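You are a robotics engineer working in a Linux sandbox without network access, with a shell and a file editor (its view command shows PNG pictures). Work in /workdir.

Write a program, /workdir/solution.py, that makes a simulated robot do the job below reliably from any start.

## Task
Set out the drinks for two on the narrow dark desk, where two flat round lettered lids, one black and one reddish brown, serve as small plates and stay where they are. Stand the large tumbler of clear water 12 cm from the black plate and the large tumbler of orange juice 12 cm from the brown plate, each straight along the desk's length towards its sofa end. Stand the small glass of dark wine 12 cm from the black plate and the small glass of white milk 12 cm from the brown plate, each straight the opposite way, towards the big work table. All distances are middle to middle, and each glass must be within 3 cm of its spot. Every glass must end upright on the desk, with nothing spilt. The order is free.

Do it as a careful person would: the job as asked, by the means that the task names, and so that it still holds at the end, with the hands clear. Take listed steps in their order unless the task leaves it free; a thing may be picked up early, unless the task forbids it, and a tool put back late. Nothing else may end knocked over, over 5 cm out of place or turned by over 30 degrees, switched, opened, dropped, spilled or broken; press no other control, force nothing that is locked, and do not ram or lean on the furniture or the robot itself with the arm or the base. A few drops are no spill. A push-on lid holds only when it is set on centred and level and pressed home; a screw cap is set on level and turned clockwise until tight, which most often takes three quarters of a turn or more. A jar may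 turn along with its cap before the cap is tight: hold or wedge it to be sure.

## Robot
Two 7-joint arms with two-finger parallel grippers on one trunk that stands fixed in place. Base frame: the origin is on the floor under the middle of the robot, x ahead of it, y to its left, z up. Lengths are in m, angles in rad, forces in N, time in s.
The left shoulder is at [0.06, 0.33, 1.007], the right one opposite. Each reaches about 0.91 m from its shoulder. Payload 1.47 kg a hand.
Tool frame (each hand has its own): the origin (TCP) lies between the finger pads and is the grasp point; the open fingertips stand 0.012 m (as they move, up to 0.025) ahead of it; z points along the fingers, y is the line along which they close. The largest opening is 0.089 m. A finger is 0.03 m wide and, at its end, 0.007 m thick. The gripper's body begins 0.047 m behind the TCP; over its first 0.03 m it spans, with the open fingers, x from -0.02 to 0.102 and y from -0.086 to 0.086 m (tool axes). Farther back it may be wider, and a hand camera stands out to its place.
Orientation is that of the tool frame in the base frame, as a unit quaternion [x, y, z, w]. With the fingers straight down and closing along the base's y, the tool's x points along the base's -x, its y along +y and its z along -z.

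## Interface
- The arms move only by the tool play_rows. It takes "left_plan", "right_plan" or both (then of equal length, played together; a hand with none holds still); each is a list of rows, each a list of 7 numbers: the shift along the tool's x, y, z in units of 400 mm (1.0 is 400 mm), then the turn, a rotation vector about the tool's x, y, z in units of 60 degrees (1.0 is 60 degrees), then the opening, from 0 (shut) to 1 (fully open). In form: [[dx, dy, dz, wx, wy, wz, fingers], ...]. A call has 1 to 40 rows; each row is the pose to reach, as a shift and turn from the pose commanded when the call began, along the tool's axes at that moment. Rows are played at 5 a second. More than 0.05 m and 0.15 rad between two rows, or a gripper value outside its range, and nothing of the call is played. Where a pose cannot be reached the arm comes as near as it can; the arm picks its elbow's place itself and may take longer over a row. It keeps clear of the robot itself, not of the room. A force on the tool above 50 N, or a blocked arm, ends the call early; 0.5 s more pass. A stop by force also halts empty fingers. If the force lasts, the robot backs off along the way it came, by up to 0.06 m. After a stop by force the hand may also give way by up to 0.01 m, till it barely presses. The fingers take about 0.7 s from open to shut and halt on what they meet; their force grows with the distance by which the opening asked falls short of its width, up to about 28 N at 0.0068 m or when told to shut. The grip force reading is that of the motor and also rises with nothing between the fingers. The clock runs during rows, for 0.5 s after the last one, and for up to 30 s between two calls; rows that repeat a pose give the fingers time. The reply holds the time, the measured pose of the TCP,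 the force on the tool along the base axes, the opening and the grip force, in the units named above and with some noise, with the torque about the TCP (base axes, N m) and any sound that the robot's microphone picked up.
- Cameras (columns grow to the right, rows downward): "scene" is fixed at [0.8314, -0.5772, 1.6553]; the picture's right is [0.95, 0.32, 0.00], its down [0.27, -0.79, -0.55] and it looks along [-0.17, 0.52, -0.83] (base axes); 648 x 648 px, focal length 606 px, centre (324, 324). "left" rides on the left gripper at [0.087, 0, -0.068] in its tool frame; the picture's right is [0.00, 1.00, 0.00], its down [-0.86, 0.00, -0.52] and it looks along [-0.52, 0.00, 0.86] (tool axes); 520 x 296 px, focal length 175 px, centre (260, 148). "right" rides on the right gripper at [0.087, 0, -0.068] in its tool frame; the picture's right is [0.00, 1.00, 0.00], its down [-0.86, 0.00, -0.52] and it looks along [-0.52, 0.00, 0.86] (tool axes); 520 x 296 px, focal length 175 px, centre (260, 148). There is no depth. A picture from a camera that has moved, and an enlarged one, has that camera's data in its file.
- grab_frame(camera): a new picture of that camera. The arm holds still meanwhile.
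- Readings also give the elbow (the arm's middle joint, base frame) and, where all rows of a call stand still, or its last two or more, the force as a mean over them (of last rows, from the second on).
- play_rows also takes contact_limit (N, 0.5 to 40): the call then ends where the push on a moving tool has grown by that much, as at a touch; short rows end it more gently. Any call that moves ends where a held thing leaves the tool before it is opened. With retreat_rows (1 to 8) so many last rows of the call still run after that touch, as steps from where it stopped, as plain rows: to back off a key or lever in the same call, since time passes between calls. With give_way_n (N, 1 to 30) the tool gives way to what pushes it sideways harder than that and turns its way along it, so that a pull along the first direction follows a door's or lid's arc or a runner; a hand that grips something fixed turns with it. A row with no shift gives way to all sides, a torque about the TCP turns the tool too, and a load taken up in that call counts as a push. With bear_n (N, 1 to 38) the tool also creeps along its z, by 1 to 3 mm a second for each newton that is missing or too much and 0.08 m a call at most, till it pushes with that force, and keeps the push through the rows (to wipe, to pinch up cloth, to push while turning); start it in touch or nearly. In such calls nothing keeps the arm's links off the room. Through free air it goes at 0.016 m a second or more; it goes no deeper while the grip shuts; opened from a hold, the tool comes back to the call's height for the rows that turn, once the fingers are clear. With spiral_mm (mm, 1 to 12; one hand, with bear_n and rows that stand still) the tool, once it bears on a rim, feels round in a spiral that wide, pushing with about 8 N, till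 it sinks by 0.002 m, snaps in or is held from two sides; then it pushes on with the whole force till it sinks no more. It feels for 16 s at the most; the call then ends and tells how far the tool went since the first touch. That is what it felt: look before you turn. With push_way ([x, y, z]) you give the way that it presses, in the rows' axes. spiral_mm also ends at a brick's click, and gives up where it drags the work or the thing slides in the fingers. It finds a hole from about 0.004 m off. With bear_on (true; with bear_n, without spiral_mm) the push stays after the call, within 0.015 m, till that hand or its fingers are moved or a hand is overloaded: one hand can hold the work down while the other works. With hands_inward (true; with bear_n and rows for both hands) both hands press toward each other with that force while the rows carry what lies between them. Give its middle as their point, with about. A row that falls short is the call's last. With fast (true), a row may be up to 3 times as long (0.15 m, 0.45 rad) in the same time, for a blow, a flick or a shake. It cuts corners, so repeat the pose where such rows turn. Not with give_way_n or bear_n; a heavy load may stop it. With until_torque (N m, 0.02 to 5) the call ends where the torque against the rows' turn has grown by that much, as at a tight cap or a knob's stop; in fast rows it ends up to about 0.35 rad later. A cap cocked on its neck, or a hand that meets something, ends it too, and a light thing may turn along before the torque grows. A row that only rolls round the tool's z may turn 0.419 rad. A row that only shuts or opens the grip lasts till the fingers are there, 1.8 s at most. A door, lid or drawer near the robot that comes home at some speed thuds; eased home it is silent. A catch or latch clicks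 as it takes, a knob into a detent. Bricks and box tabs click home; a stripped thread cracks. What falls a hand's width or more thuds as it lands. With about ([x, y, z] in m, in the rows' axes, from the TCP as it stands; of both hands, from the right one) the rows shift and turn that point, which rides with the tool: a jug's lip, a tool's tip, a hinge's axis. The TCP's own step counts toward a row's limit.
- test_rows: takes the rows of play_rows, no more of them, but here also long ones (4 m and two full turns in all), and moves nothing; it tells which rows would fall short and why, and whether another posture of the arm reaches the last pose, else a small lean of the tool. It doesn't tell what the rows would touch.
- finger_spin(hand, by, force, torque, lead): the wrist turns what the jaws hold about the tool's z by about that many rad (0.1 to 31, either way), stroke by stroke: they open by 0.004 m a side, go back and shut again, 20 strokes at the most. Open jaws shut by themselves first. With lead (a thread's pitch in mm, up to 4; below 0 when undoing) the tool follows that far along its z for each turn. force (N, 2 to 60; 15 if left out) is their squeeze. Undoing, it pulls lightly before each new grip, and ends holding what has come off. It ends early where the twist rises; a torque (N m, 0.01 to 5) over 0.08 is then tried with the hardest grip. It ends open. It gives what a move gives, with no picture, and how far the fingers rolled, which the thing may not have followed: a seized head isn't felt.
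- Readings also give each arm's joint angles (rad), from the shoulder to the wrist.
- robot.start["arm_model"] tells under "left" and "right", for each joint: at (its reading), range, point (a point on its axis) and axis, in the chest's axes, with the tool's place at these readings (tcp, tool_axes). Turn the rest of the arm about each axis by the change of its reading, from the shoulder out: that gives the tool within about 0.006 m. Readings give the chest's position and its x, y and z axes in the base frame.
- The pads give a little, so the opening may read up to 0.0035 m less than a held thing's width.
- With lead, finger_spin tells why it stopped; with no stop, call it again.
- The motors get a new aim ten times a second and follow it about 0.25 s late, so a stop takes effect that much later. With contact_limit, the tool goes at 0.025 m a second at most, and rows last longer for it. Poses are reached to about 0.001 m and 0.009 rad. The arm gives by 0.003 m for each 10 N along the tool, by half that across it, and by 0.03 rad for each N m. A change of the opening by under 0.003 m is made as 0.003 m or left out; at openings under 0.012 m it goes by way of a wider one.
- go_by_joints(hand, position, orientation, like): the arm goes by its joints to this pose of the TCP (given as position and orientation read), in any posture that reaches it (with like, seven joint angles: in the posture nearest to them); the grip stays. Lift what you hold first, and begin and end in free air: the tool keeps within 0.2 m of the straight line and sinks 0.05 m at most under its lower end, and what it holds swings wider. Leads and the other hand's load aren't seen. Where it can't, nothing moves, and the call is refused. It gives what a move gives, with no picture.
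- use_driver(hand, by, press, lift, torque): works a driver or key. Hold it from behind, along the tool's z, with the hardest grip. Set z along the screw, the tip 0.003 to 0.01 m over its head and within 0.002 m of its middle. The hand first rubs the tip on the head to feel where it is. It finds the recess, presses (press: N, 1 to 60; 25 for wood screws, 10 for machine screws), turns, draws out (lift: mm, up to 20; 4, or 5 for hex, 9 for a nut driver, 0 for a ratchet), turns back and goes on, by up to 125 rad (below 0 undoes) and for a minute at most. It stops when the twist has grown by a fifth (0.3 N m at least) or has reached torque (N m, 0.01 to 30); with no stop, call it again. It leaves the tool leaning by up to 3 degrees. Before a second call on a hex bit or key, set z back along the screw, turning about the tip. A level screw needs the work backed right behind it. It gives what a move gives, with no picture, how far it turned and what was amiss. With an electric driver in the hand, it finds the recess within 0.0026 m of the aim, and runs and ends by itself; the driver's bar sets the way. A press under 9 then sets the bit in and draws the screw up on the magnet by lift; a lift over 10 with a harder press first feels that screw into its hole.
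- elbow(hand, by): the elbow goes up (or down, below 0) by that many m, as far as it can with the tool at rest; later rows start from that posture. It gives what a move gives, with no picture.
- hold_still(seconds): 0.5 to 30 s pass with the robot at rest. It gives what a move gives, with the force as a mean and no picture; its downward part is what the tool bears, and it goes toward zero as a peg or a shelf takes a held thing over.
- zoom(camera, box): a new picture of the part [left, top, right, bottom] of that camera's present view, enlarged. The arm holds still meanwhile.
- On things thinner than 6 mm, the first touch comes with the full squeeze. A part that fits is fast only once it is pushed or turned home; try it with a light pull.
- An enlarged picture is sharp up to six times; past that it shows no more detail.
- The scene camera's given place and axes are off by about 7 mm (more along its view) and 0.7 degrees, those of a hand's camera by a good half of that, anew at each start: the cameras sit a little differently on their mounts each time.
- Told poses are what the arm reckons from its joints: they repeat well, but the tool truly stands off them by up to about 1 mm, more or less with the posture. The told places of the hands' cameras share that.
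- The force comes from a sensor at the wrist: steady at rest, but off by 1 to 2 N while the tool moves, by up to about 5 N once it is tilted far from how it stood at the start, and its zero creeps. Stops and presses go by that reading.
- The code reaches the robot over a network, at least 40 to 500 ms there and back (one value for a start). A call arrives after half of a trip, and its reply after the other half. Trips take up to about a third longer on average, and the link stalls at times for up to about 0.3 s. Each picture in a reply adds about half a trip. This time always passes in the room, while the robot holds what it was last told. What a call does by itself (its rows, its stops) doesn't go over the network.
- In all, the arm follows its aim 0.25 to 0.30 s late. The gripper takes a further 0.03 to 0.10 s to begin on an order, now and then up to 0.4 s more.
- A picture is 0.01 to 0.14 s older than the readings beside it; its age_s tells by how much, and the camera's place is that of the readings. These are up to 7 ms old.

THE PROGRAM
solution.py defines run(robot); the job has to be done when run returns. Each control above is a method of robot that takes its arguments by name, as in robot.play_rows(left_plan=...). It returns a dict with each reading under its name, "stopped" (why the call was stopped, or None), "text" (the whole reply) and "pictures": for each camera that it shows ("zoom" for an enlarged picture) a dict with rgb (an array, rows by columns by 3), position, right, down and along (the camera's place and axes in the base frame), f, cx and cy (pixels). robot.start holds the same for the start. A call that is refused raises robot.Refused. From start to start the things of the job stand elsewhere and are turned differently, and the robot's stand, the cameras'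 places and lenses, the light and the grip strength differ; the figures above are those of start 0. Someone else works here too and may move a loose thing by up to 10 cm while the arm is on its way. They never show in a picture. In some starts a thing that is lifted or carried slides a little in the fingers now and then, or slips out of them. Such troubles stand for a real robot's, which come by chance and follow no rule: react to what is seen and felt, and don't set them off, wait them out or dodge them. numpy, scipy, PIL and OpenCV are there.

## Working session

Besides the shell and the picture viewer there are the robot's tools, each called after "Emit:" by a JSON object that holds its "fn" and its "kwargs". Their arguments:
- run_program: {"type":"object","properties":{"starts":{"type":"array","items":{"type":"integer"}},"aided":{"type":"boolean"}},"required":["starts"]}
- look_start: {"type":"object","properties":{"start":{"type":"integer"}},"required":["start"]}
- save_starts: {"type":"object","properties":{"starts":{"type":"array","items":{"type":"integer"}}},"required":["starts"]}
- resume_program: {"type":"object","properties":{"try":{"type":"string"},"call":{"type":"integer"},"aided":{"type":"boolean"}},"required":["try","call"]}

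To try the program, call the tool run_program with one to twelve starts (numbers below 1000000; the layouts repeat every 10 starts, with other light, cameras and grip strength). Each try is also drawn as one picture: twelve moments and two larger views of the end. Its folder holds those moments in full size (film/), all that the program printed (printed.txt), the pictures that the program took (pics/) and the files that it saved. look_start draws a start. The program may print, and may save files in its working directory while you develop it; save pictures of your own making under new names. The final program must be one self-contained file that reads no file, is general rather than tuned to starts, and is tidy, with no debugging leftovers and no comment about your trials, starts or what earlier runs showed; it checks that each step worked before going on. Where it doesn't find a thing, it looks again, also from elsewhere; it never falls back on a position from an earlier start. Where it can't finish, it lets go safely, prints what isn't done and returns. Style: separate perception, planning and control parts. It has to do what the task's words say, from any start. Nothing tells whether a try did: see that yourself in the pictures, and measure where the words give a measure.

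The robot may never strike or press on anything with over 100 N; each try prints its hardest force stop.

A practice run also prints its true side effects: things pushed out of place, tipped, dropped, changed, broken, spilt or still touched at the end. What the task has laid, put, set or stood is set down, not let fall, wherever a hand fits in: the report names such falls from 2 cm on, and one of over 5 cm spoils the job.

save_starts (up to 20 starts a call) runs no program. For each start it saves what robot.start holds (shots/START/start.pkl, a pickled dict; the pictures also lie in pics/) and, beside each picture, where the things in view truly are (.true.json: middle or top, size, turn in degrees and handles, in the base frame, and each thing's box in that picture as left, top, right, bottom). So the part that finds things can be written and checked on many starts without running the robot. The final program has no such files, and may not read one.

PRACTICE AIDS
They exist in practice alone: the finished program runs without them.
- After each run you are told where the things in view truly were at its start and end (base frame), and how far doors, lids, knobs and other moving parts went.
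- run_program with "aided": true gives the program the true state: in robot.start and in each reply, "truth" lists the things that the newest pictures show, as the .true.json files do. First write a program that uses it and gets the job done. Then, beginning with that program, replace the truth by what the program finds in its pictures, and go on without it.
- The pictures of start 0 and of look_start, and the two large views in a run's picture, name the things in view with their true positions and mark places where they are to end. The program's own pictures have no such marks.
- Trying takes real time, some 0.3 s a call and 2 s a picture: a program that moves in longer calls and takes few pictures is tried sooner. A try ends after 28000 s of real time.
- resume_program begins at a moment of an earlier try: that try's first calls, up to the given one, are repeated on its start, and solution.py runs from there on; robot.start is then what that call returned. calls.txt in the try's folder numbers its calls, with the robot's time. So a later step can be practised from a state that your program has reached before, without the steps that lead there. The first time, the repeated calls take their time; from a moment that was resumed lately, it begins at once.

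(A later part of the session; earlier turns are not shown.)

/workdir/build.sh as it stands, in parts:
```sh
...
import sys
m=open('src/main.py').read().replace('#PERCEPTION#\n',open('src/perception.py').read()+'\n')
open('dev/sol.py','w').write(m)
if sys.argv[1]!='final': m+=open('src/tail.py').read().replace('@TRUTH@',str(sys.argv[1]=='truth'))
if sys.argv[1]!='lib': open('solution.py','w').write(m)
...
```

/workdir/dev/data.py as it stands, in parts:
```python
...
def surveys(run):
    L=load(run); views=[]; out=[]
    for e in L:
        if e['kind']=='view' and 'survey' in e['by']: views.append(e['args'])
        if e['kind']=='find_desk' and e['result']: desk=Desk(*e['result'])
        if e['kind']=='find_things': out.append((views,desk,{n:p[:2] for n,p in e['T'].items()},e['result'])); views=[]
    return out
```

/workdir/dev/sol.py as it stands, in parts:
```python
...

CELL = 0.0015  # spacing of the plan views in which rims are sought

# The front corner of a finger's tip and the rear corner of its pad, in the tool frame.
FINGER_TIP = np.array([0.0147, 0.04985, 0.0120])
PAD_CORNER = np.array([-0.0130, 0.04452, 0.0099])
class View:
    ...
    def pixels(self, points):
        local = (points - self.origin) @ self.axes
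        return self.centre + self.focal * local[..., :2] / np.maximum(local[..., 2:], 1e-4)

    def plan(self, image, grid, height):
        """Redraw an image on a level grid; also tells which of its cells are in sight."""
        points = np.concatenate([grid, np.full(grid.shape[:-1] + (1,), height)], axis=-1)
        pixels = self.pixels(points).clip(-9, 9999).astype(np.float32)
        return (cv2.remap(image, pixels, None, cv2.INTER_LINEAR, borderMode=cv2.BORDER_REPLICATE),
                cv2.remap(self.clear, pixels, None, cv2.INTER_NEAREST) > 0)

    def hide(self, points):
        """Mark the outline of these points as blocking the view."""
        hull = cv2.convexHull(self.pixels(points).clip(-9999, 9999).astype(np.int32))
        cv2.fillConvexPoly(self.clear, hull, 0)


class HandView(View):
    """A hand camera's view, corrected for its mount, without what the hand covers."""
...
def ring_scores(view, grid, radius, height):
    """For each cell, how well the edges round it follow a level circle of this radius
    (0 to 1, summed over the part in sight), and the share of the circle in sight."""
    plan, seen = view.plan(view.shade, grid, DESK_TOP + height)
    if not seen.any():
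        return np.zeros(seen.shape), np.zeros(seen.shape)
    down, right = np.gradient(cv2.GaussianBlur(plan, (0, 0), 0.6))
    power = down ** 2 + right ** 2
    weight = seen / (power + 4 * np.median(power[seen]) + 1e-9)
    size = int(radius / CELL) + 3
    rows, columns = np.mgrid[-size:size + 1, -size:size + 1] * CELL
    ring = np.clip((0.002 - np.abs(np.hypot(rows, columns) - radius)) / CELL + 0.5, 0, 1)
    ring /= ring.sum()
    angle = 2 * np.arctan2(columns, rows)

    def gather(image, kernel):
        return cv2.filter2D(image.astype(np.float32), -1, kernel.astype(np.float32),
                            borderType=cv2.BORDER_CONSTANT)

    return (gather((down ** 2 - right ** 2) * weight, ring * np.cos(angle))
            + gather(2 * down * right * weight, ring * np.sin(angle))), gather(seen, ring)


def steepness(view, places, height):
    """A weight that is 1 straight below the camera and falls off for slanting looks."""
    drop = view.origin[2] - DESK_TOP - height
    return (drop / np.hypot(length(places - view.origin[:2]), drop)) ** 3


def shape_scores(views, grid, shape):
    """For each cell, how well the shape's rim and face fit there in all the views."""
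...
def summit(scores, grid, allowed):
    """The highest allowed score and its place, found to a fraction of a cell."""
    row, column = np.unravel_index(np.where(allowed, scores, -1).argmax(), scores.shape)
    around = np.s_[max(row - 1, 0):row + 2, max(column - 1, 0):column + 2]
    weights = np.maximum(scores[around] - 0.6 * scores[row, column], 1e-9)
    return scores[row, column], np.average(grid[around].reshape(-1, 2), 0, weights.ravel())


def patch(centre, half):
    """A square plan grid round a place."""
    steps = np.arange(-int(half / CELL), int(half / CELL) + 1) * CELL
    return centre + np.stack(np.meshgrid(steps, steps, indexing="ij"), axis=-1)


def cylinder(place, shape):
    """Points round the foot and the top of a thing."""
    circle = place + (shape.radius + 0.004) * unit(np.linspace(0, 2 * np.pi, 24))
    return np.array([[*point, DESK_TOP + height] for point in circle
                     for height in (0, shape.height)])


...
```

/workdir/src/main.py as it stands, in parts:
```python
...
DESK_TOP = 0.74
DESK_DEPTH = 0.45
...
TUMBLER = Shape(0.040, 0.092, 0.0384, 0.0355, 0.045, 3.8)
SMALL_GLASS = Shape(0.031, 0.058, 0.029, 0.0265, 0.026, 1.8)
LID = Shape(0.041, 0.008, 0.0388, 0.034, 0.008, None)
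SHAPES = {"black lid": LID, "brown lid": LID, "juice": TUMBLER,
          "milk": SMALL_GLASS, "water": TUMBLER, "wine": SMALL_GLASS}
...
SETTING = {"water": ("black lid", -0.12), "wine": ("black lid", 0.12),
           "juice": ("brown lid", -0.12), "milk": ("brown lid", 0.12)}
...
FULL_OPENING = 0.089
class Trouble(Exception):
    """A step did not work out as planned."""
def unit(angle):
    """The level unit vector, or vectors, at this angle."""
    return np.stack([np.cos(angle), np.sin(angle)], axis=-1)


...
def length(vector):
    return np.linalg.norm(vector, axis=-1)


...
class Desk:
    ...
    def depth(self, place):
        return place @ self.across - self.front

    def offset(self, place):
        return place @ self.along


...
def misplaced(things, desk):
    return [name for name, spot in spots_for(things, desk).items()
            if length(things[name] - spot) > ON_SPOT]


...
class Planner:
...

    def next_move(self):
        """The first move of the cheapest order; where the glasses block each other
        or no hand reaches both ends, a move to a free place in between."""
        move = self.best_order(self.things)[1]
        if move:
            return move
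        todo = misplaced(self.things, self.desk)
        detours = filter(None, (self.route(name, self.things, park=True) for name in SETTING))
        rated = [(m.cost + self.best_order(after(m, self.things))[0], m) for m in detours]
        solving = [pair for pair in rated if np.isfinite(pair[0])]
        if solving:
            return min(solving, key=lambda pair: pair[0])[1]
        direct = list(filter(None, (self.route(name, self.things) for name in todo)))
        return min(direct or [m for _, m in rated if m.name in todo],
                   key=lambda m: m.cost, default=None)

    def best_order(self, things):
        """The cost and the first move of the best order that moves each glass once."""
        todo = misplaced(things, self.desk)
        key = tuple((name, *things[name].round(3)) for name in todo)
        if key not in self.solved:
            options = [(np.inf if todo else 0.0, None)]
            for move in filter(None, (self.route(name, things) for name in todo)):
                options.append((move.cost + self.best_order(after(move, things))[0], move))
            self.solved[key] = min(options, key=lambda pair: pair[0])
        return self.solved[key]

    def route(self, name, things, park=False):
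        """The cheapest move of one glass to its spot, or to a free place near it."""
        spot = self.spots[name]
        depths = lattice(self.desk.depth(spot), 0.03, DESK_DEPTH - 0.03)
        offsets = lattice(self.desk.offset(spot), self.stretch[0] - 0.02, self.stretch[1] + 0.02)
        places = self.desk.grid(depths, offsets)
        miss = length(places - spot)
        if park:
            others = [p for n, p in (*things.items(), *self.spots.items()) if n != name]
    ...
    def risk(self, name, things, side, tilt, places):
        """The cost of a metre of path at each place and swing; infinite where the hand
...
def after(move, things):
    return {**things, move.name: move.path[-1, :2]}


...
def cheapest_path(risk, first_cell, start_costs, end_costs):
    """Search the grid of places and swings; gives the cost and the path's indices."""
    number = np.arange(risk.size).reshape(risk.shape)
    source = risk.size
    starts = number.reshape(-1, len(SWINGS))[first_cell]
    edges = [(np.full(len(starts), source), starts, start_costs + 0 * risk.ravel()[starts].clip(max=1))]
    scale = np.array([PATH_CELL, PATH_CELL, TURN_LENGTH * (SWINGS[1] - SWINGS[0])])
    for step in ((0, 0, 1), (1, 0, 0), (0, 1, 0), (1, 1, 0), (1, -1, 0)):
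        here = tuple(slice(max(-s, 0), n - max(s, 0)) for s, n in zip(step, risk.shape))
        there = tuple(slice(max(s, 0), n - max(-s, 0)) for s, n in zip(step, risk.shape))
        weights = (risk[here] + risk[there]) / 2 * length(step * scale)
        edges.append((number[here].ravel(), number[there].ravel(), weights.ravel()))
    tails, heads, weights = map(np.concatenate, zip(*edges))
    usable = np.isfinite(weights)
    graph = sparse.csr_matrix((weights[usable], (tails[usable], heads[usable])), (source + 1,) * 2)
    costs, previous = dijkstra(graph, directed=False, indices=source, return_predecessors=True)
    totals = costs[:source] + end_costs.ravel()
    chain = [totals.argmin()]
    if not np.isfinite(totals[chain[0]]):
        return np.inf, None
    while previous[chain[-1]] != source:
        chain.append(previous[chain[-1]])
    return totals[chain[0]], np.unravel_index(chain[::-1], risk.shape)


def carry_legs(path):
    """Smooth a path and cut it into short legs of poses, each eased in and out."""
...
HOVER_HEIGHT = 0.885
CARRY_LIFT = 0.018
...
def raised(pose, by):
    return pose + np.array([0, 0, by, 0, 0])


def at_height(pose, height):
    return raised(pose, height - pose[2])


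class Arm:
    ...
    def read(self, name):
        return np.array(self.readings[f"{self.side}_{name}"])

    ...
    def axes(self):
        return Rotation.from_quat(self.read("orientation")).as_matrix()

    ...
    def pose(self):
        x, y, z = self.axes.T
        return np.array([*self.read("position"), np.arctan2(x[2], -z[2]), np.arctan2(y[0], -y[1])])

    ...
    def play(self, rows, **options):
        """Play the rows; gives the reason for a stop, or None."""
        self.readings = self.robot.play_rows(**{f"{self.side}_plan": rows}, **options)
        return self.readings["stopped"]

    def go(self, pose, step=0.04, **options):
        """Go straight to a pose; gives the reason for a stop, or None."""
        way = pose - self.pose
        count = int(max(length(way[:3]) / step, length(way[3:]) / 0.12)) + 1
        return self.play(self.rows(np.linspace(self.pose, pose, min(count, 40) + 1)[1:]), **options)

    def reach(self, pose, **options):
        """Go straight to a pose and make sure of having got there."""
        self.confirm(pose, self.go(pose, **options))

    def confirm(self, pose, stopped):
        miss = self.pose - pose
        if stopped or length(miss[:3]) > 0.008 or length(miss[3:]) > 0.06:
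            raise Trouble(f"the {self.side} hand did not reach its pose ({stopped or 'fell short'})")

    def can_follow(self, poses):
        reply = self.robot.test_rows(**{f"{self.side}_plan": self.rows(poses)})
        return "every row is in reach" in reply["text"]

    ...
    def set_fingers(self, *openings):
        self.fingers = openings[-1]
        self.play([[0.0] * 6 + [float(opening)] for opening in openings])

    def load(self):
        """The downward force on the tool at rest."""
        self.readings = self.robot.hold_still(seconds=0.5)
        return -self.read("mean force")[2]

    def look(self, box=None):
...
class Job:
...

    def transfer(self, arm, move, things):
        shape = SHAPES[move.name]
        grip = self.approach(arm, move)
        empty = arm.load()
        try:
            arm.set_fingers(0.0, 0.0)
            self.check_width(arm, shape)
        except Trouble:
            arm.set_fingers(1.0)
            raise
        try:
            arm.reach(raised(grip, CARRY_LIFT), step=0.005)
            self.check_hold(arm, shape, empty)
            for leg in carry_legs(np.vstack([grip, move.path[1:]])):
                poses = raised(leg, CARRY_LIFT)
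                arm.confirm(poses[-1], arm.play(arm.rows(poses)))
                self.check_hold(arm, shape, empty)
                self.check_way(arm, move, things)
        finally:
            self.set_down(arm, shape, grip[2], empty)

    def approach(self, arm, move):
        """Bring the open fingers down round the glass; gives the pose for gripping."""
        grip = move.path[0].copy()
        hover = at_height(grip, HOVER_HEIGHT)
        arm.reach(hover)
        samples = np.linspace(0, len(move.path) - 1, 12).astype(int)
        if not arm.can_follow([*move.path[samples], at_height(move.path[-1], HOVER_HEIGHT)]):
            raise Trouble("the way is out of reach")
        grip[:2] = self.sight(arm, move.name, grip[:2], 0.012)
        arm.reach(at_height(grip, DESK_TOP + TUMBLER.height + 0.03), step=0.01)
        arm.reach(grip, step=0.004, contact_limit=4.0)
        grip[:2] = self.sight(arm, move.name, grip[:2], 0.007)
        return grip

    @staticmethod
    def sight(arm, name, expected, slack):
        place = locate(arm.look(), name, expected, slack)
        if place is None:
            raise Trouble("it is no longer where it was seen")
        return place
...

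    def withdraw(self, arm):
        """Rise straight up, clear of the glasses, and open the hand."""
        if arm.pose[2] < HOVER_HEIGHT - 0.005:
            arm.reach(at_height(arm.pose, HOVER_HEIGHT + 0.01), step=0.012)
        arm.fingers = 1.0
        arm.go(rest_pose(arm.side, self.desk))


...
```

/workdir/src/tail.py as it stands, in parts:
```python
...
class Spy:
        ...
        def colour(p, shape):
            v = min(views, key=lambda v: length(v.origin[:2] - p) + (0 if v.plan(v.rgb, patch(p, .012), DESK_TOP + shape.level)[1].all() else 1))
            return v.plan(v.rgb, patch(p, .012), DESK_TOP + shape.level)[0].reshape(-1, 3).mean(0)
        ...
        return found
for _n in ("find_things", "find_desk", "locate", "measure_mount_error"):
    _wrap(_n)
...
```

View /workdir/dev/a.png

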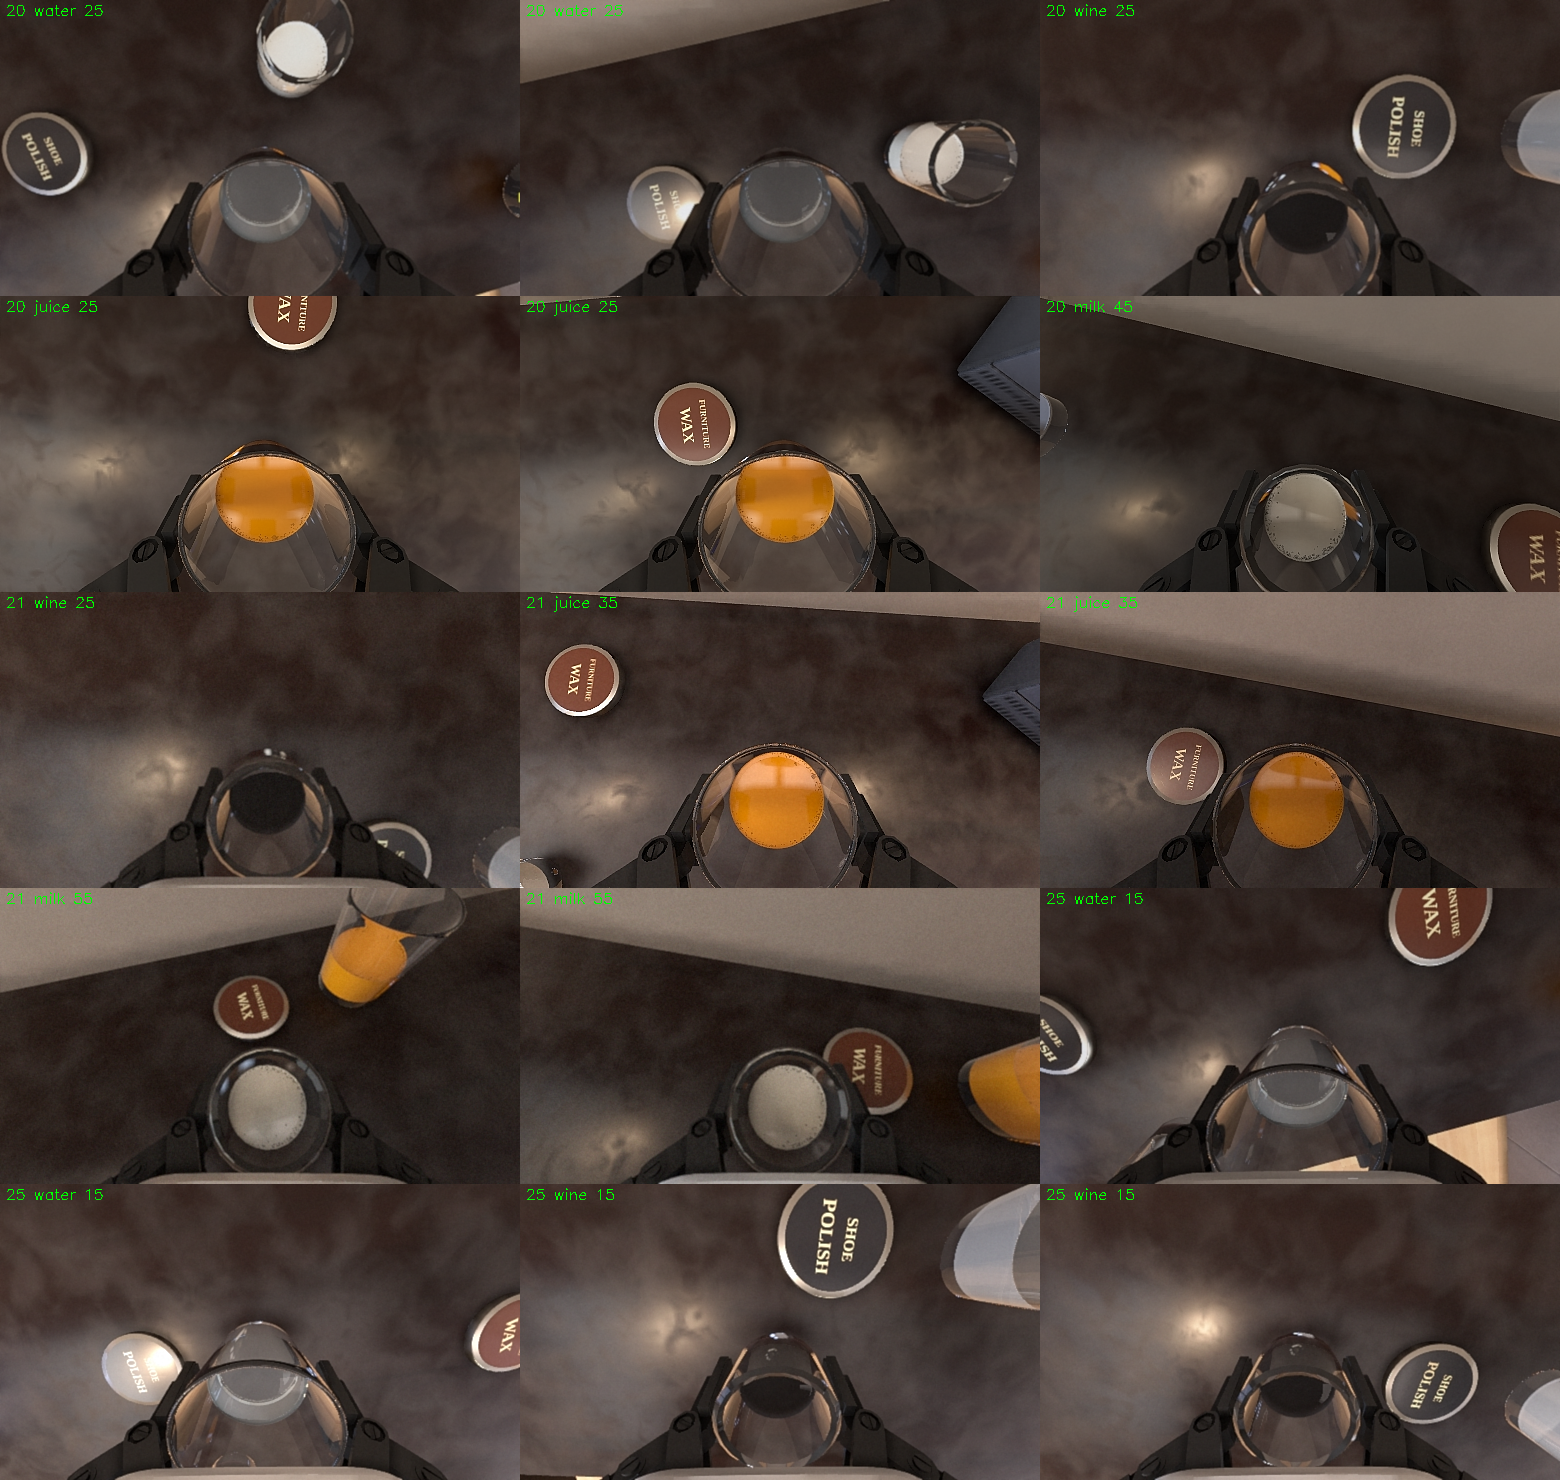

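```bash
cd /workdir && python - <<'EOF'
p=open('src/perception.py').read()
p=p.replace('''CELL = 0.0015  # spacing of the plan views in which rims are sought
''','''COARSE, FINE = 0.002, 0.001  # cell sizes of the plan views in which rims are sought
''')
p=p.replace('''    size = int(radius / CELL) + 3
    rows, columns = np.mgrid[-size:size + 1, -size:size + 1] * CELL
    ring = np.clip((0.002 - np.abs(np.hypot(rows, columns) - radius)) / CELL + 0.5, 0, 1)
''','''    cell = length(grid[1, 0] - grid[0, 0])
    size = int(radius / cell) + 4
    rows, columns = np.mgrid[-size:size + 1, -size:size + 1] * cell
    ring = np.clip((0.002 - np.abs(np.hypot(rows, columns) - radius)) / cell + 0.5, 0, 1)
''')
p=p.replace('''def patch(centre, half):
    """A square plan grid round a place."""
    steps = np.arange(-int(half / CELL), int(half / CELL) + 1) * CELL
''','''def patch(centre, half, cell):
    """A square plan grid round a place."""
    steps = np.arange(-int(half / cell), int(half / cell) + 1) * cell
''')
a=p.index('def cylinder')
p=p[:a]+'''def cylinder(place, shape, lift=0.0):
    """Points round the foot and the top of a thing."""
    circle = place + (shape.radius + 0.005) * unit(np.linspace(0, 2 * np.pi, 24))
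    return np.array([[*point, DESK_TOP + height] for point in circle
                     for height in (0, shape.height + lift)])


def has_room(grid, shape, desk, things):
    """The cells where this shape could stand on the desk beside the known things."""
    room = ((np.abs(desk.depth(grid) - DESK_DEPTH / 2) < DESK_DEPTH / 2 - 0.015)
            & (np.abs(desk.offset(grid)) < SEARCH_SPAN))
    for name, place in things.items():
        room &= length(grid - place) > shape.radius + SHAPES[name].radius - 0.008
    return room


def face_colour(views, place, shape):
    """The red, green and blue of a drink or of a lid's face, averaged over the views."""
    grid = patch(place, 0.6 * shape.face, COARSE)
    total = weight = 1e-9
    for view in views:
        colours, seen = view.plan(view.rgb, grid, DESK_TOP + shape.level)
        if seen.any():
            share = seen.mean() * steepness(view, place, shape.level)
            total, weight = total + share * np.median(colours[seen], axis=0), weight + share
    return np.ones(3) * total / weight


def redness(colour):
    return np.log((colour[0] + 10) / (colour[1:].mean() + 10))


def lightness(colour):
    return np.log(colour.mean() + 10)


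# What to seek, plainest first, and the trait that picks it out among finds of its shape.
SEARCH_ORDER = (("brown lid", redness), ("black lid", None), ("juice", redness),
                ("milk", lightness), ("water", None), ("wine", None))
LEAST_SCORES = {LID: 0.45, TUMBLER: 0.26, SMALL_GLASS: 0.26}
# The first of each pair must exceed the second in this trait by so much.
CONTRASTS = (("brown lid", "black lid", redness, 0.12), ("juice", "water", redness, 0.35),
             ("milk", "wine", lightness, 0.5))


def find_things(views, desk):
    """The places of the lids and glasses by name; what is in doubt is left out.
    Each find is blanked in the views, so that its edges mislead no later search."""
    grid = desk.grid(np.arange(-0.03, DESK_DEPTH + 0.03, COARSE),
                     np.arange(-SEARCH_SPAN - 0.045, SEARCH_SPAN + 0.045, COARSE))
    things, colours = {}, {}
    for name, trait in SEARCH_ORDER:
        shape = SHAPES[name]
        scores, room = shape_scores(views, grid, shape), has_room(grid, shape, desk, things)
        finds = []
        for _ in range(3 if trait else 1):
            score, place = summit(scores, grid, room)
            room &= length(grid - place) > 1.8 * shape.radius
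            if score > LEAST_SCORES[shape]:
                finds.append((place, face_colour(views, place, shape)))
        if finds:
            things[name], colours[name] = max(finds, key=lambda f: trait(f[1]) if trait else 0)
            for view in views:
                view.hide(cylinder(things[name], shape))
    return {name: things[name] for *pair, trait, margin in CONTRASTS for name in pair
            if set(pair) <= set(things) and trait(colours[pair[0]]) > trait(colours[pair[1]]) + margin}


def locate(view, name, expected, slack):
    """The place of a glass in a close view, or None if it is not near the expected one."""
    shape = SHAPES[name]
    grid = patch(expected, shape.radius + 0.05, FINE)
    score, place = summit(shape_scores([view], grid, shape), grid, length(grid - expected) < 0.045)
    return place if score > 0.15 and length(place - expected) < slack else None


def stranger_near(view, desk, things, held):
    """Whether a glass or a lid shows round the carried glass where none should be."""
    hand = view.tool_position[:2]
    others = {name: place for name, place in things.items() if name != held}
    view.hide(cylinder(hand, SHAPES[held], lift=0.025))
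    for name, place in others.items():
        view.hide(cylinder(place, SHAPES[name]))
    grid = patch(hand, 0.23, COARSE)
    near = length(grid - hand) < 0.19
    return any(summit(shape_scores([view], grid, shape), grid,
                      near & has_room(grid, shape, desk, {**others, held: hand}))[0] > least
               for shape, least in LEAST_SCORES.items())
'''
p=p.replace('''
# The front corner''','''SEARCH_SPAN = 0.62  # how far along the desk things are sought, either way

# The front corner''')
p=p.replace('''        hull = cv2.convexHull(self.pixels(points).clip(-9999, 9999).astype(np.int32))
        cv2.fillConvexPoly(self.clear, hull, 0)
''','''        ahead = points[(points - self.origin) @ self.axes[:, 2] > 0.005]
        if len(ahead):
            cv2.fillConvexPoly(self.clear, cv2.convexHull(self.pixels(ahead).astype(np.int32)), 0)
''')
open('src/perception.py','w').write(p)

m=open('src/main.py').read()
a=m.index('    def transfer(self'); b=m.index('    def withdraw')
m=m[:a]+'''    def transfer(self, arm, move, things):
        """Take one glass and carry it along its path; it is set down whatever happens."""
        shape = SHAPES[move.name]
        grip = self.approach(arm, move)
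        empty = arm.load()
        try:
            arm.set_fingers(0.0, 0.0)
            self.check_width(arm, shape)
        except Trouble:
            arm.set_fingers(1.0, 1.0)
            raise
        try:
            arm.reach(raised(grip, CARRY_LIFT), step=0.005)
            self.check_hold(arm, shape, empty)
            for leg in carry_legs(np.vstack([grip, move.path[1:]])):
                poses = raised(leg, CARRY_LIFT)
                arm.confirm(poses[-1], arm.play(arm.rows(poses)))
                self.check_hold(arm, shape, empty)
                if stranger_near(arm.look(), self.desk, things, move.name):
                    raise Trouble("something near the way has been moved")
        finally:
            self.set_down(arm, shape, grip[2], empty)

    def approach(self, arm, move):
        """Bring the open fingers down round the glass; gives the pose for gripping."""
        grip = move.path[0].copy()
        arm.reach(at_height(grip, HOVER_HEIGHT))
        samples = np.linspace(0, len(move.path) - 1, 12).astype(int)
        if not arm.can_follow([*move.path[samples], at_height(move.path[-1], HOVER_HEIGHT)]):
            raise Trouble("the way is out of reach")
        grip[:2] = self.sight(arm, move.name, grip[:2], 0.012)
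        arm.reach(at_height(grip, DESK_TOP + TUMBLER.height + 0.03), step=0.01)
        arm.reach(grip, step=0.004, contact_limit=4.0)
        place = self.sight(arm, move.name, grip[:2], 0.008)
        if length(place - arm.pose[:2]) > 0.003:
            grip[:2] = place
            arm.reach(grip, step=0.002)
        return grip

    @staticmethod
    def sight(arm, name, expected, slack):
        place = locate(arm.look(), name, expected, slack)
        if place is None:
            raise Trouble("it is no longer where it was seen")
        return place

    @staticmethod
    def check_width(arm, shape):
        if abs(arm.read("width") - 2 * shape.radius) > 0.006:
            raise Trouble("it is not squarely between the fingers")

    def check_hold(self, arm, shape, empty):
        weight = arm.load() - empty
        self.check_width(arm, shape)
        if weight < 0.5 * shape.weight:
            raise Trouble("the hand does not bear its weight")

    @staticmethod
    def set_down(arm, shape, height, empty):
        """Lower the glass until the desk bears it, then let go.  Fingers that have lost
        the glass stay shut until they are clear of it."""
        floor = at_height(arm.pose, height - 0.004)
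        for _ in range(3):
            if arm.load() < empty or arm.read("width") < shape.radius:
                break
            if arm.go(floor, step=0.0015, contact_limit=shape.weight + 1.0):
                arm.go(raised(arm.pose, -0.0015))
        if arm.read("width") >= shape.radius:
            arm.set_fingers(min(arm.read("width") / FULL_OPENING + 0.05, 1.0), 1.0, 1.0)

'''+m[b:]
a=m.index('    def next_move'); b=m.index('    def best_order')
m=m[:a]+'''    def next_move(self):
        """The first move of the cheapest plan.  It may lead to a free place in between,
        where glasses are in each other's way or no hand reaches both ends."""
        todo = misplaced(self.things, self.desk)
        direct = [self.route(name, self.things) for name in todo]
        detours = [self.route(name, self.things, park=True) for name in SETTING]
        moves = list(filter(None, direct + detours))
        totals = [move.cost + self.cost_to_finish(after(move, self.things)) for move in moves]
        if np.isfinite(totals).any():
            return moves[np.argmin(totals)]
        return next((move for move in moves if move.name in todo), None)

'''+m[b:]
a=m.index('    def best_order'); b=m.index('    def route')
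m=m[:a]+'''    def cost_to_finish(self, things):
        """The cost of the best order that takes each misplaced glass straight to its spot."""
        todo = misplaced(things, self.desk)
        key = tuple((name, *things[name].round(3)) for name in todo)
        if todo and key not in self.solved:
            moves = filter(None, (self.route(name, things) for name in todo))
            self.solved[key] = min((move.cost + self.cost_to_finish(after(move, things))
                                    for move in moves), default=np.inf)
        return self.solved[key] if todo else 0.0

'''+m[b:]
m=m.replace("start_costs + 0 * risk.ravel()[starts].clip(max=1))","start_costs)")
open('src/main.py','w').write(m)
t=open('src/tail.py').read()
t=t.replace('("find_things", "find_desk", "locate", "measure_mount_error")','("find_things", "find_desk", "locate", "measure_mount_error", "stranger_near")')
open('src/tail.py','w').write(t)
EOF
./build.sh lib
cat > dev/f4.py <<'EOF'
import sys,time; sys.path.insert(0,'dev')
from data import *
import sol
rec=[]; _s=sol.shape_scores
def s2(views,grid,shape):
    r=_s(views,grid,shape); rec.append((r,grid)); return r
sol.shape_scores=s2
def ev(args,desk,T):
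    rec.clear(); t=time.time(); F=find_things([HandView(*a) for a in args],desk); t=time.time()-t
    V=[HandView(*a) for a in args]; true=[];false=[];known={}
    for (n,_),(S,g) in zip(SEARCH_ORDER,rec):
        true.append(S[length(g-T[n])<.007].max()); room=has_room(g,SHAPES[n],desk,known)
        for o in T:
            if SHAPES[o] is SHAPES[n]: room&=length(g-T[o])>1.8*SHAPES[n].radius
        false.append(S[room].max()); known[n]=T[n]
    tr=[f(face_colour(V,T[a],SHAPES[a]))-f(face_colour(V,T[b],SHAPES[b])) for a,b,f,_ in CONTRASTS]
    return [1e3*length(F[n]-T[n]) if n in F else 999 for n,_ in SEARCH_ORDER],true,false,tr,t
if __name__=='__main__':
  np.set_printoptions(precision=2,suppress=True,linewidth=200,floatmode='fixed')
  for run in sys.argv[1:]:
    R=[ev(*s[:3]) for s in surveys(run)]
    if R: print(run.split('/')[1],'err',np.max([r[0] for r in R],0).astype(int),'true',np.min([r[1] for r in R],0),'false',np.max([r[2] for r in R],0),'trait',np.min([r[3] for r in R],0),'%.1f'%R[0][4],flush=True)
EOF
(python dev/f4.py runs/008_start1? runs/009_start2[0-3] > /tmp/a.txt & python dev/f4.py runs/009_start2[4-9] > /tmp/b.txt; wait; cat /tmp/a.txt /tmp/b.txt); python dev/p1.py | head -30
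```

```text
008_start11 err [2 1 1 3 1 3] true [0.69 0.75 0.58 0.46 0.42 0.40] false [0.39 0.40 0.23 0.24 0.23 0.24] trait [0.49 0.84 1.69] 4.0
008_start12 err [3 3 4 3 3 2] true [0.71 0.72 0.50 0.45 0.37 0.35] false [0.40 0.40 0.22 0.18 0.22 0.18] trait [0.41 0.70 1.35] 4.2
009_start20 err [3 1 3 4 2 5] true [0.69 0.78 0.51 0.51 0.43 0.32] false [0.42 0.42 0.26 0.19 0.20 0.19] trait [0.43 0.73 1.26] 4.1
009_start21 err [3 1 3 4 1 3] true [0.60 0.66 0.47 0.38 0.38 0.35] false [0.33 0.33 0.22 0.20 0.20 0.14] trait [0.48 0.82 1.68] 4.3
009_start22 err [1 1 1 1 1 2] true [0.73 0.79 0.54 0.56 0.45 0.42] false [0.41 0.41 0.31 0.29 0.20 0.17] trait [0.43 0.72 1.41] 4.1
009_start23 err [1 0 2 3 1 3] true [0.68 0.79 0.57 0.53 0.42 0.35] false [0.39 0.39 0.30 0.18 0.22 0.18] trait [0.24 0.79 1.42] 4.3
009_start24 err [0 3 1 2 3 3] true [0.72 0.73 0.56 0.46 0.38 0.35] false [0.39 0.39 0.24 0.24 0.19 0.25] trait [0.40 0.64 1.26] 4.0
009_start25 err [3 3 4 5 2 5] true [0.73 0.77 0.60 0.60 0.44 0.36] false [0.43 0.44 0.31 0.21 0.21 0.18] trait [0.38 0.80 1.34] 4.2
009_start26 err [2 2 2 3 3 4] true [0.73 0.77 0.53 0.55 0.44 0.39] false [0.40 0.40 0.34 0.22 0.19 0.21] trait [0.45 0.58 1.28] 3.9
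009_start27 err [3 3 2 3 3 4] true [0.76 0.72 0.56 0.57 0.43 0.35] false [0.44 0.44 0.30 0.21 0.20 0.19] trait [0.35 0.64 1.62] 3.9
009_start28 err [3 2 3 2 1 4] true [0.75 0.73 0.61 0.55 0.40 0.32] false [0.42 0.42 0.35 0.23 0.19 0.23] trait [0.30 0.66 1.61] 4.0
009_start29 err [1 1 3 2 1 3] true [0.72 0.75 0.54 0.50 0.42 0.34] false [0.42 0.42 0.27 0.21 0.22 0.21] trait [0.40 0.77 1.68] 4.1
0
  wine   left  tilt 15 cost 0.70 gap pick 0.132 min 0.132 put 0.267 lid 0.019 swing   0   0 len 0.27 miss 0.000 t 3.6
  water  left  tilt 25 cost 0.77 gap pick 0.089 min 0.035 put 0.045 lid 0.039 swing   0   0 len 0.26 miss 0.000 t 1.6
  juice  right tilt 25 cost 0.88 gap pick 0.213 min 0.213 put 0.277 lid 0.015 swing   0   0 len 0.37 miss 0.000 t 0.9
  milk   right tilt 45 cost 0.92 gap pick 0.036 min 0.035 put 0.110 lid 0.048 swing   0   0 len 0.23 miss 0.000 t 0.4
1
  wine   left  tilt 25 cost 0.73 gap pick 0.167 min 0.120 put 0.124 lid 0.048 swing   0   0 len 0.22 miss 0.000 t 3.0
  water  left  tilt 15 cost 0.47 gap pick 0.065 min 0.065 put 0.080 lid 0.039 swing   0   0 len 0.05 miss 0.000 t 1.5
  juice  right tilt 35 cost 0.88 gap pick 0.244 min 0.174 put 0.185 lid 0.039 swing   0   0 len 0.28 miss 0.000 t 0.7
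  milk   left  tilt 55 cost 2.58 gap pick 0.040 min 0.022 put 0.024 lid 0.014 swing  12  36 len 0.29 miss 0.013 t 0.4
2
  milk   left  tilt 15 cost 0.62 gap pick 0.121 min 0.091 put 0.091 lid 0.048 swing   0   0 len 0.19 miss 0.000 t 2.6
  water  left  tilt 55 cost 1.18 gap pick 0.064 min 0.025 put 0.032 lid 0.015 swing   0   0 len 0.33 miss 0.000 t 1.3
  wine   left  tilt 45 cost 1.43 gap pick 0.231 min 0.118 put 0.118 lid 0.048 swing  48   0 len 0.26 miss 0.000 t 1.0
  juice  left  tilt 25 cost 0.73 gap pick 0.139 min 0.101 put 0.162 lid 0.015 swing   0   0 len 0.22 miss 0.000 t 0.5
3
  water  left  tilt 45 cost 0.89 gap pick 0.041 min 0.038 put 0.112 lid 0.039 swing   0   0 len 0.20 miss 0.000 t 2.6
  wine   left  tilt 15 cost 0.60 gap pick 0.079 min 0.077 put 0.114 lid 0.019 swing   0   0 len 0.17 miss 0.000 t 1.3
  juice  right tilt 15 cost 0.51 gap pick 0.093 min 0.093 put 0.148 lid 0.039 swing   0   0 len 0.08 miss 0.000 t 0.7
  milk   right tilt 25 cost 0.71 gap pick 0.097 min 0.056 put 0.102 lid 0.026 swing   0   0 len 0.20 miss 0.000 t 0.4
4
  wine   left  tilt 55 cost 1.17 gap pick 0.157 min 0.109 put 0.277 lid 0.019 swing   0   0 len 0.39 miss 0.000 t 2.1
  water  left  tilt 55 cost 1.27 gap pick 0.044 min 0.033 put 0.124 lid 0.039 swing   0   0 len 0.49 miss 0.000 t 1.2
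  juice  right tilt 25 cost 0.75 gap pick 0.306 min 0.254 put 0.254 lid 0.039 swing   0   0 len 0.23 miss 0.000 t 0.8
  milk   right tilt 25 cost 0.65 gap pick 0.136 min 0.104 put 0.104 lid 0.048 swing   0   0 len 0.14 miss 0.000 t 0.4
5
  wine   left  tilt 15 cost 0.70 gap pick 0.122 min 0.116 put 0.334 lid 0.019 swing   0   0 len 0.27 miss 0.000 t 4.6
  water  left  tilt 15 cost 1.62 gap pick 0.157 min 0.143 put 0.144 lid 0.039 swing   0   0 len 0.29 miss 0.000 t 3.0
  juice  right tilt 15 cost 0.56 gap pick 0.047 min 0.040 put 0.163 lid 0.039 swing   0   0 len 0.14 miss 0.000 t 1.3
  milk   right tilt 25 cost 1.00 gap pick 0.147 min 0.043 put 0.043 lid 0.019 swing   0   0 len 0.48 miss 0.000 t 0.7
```

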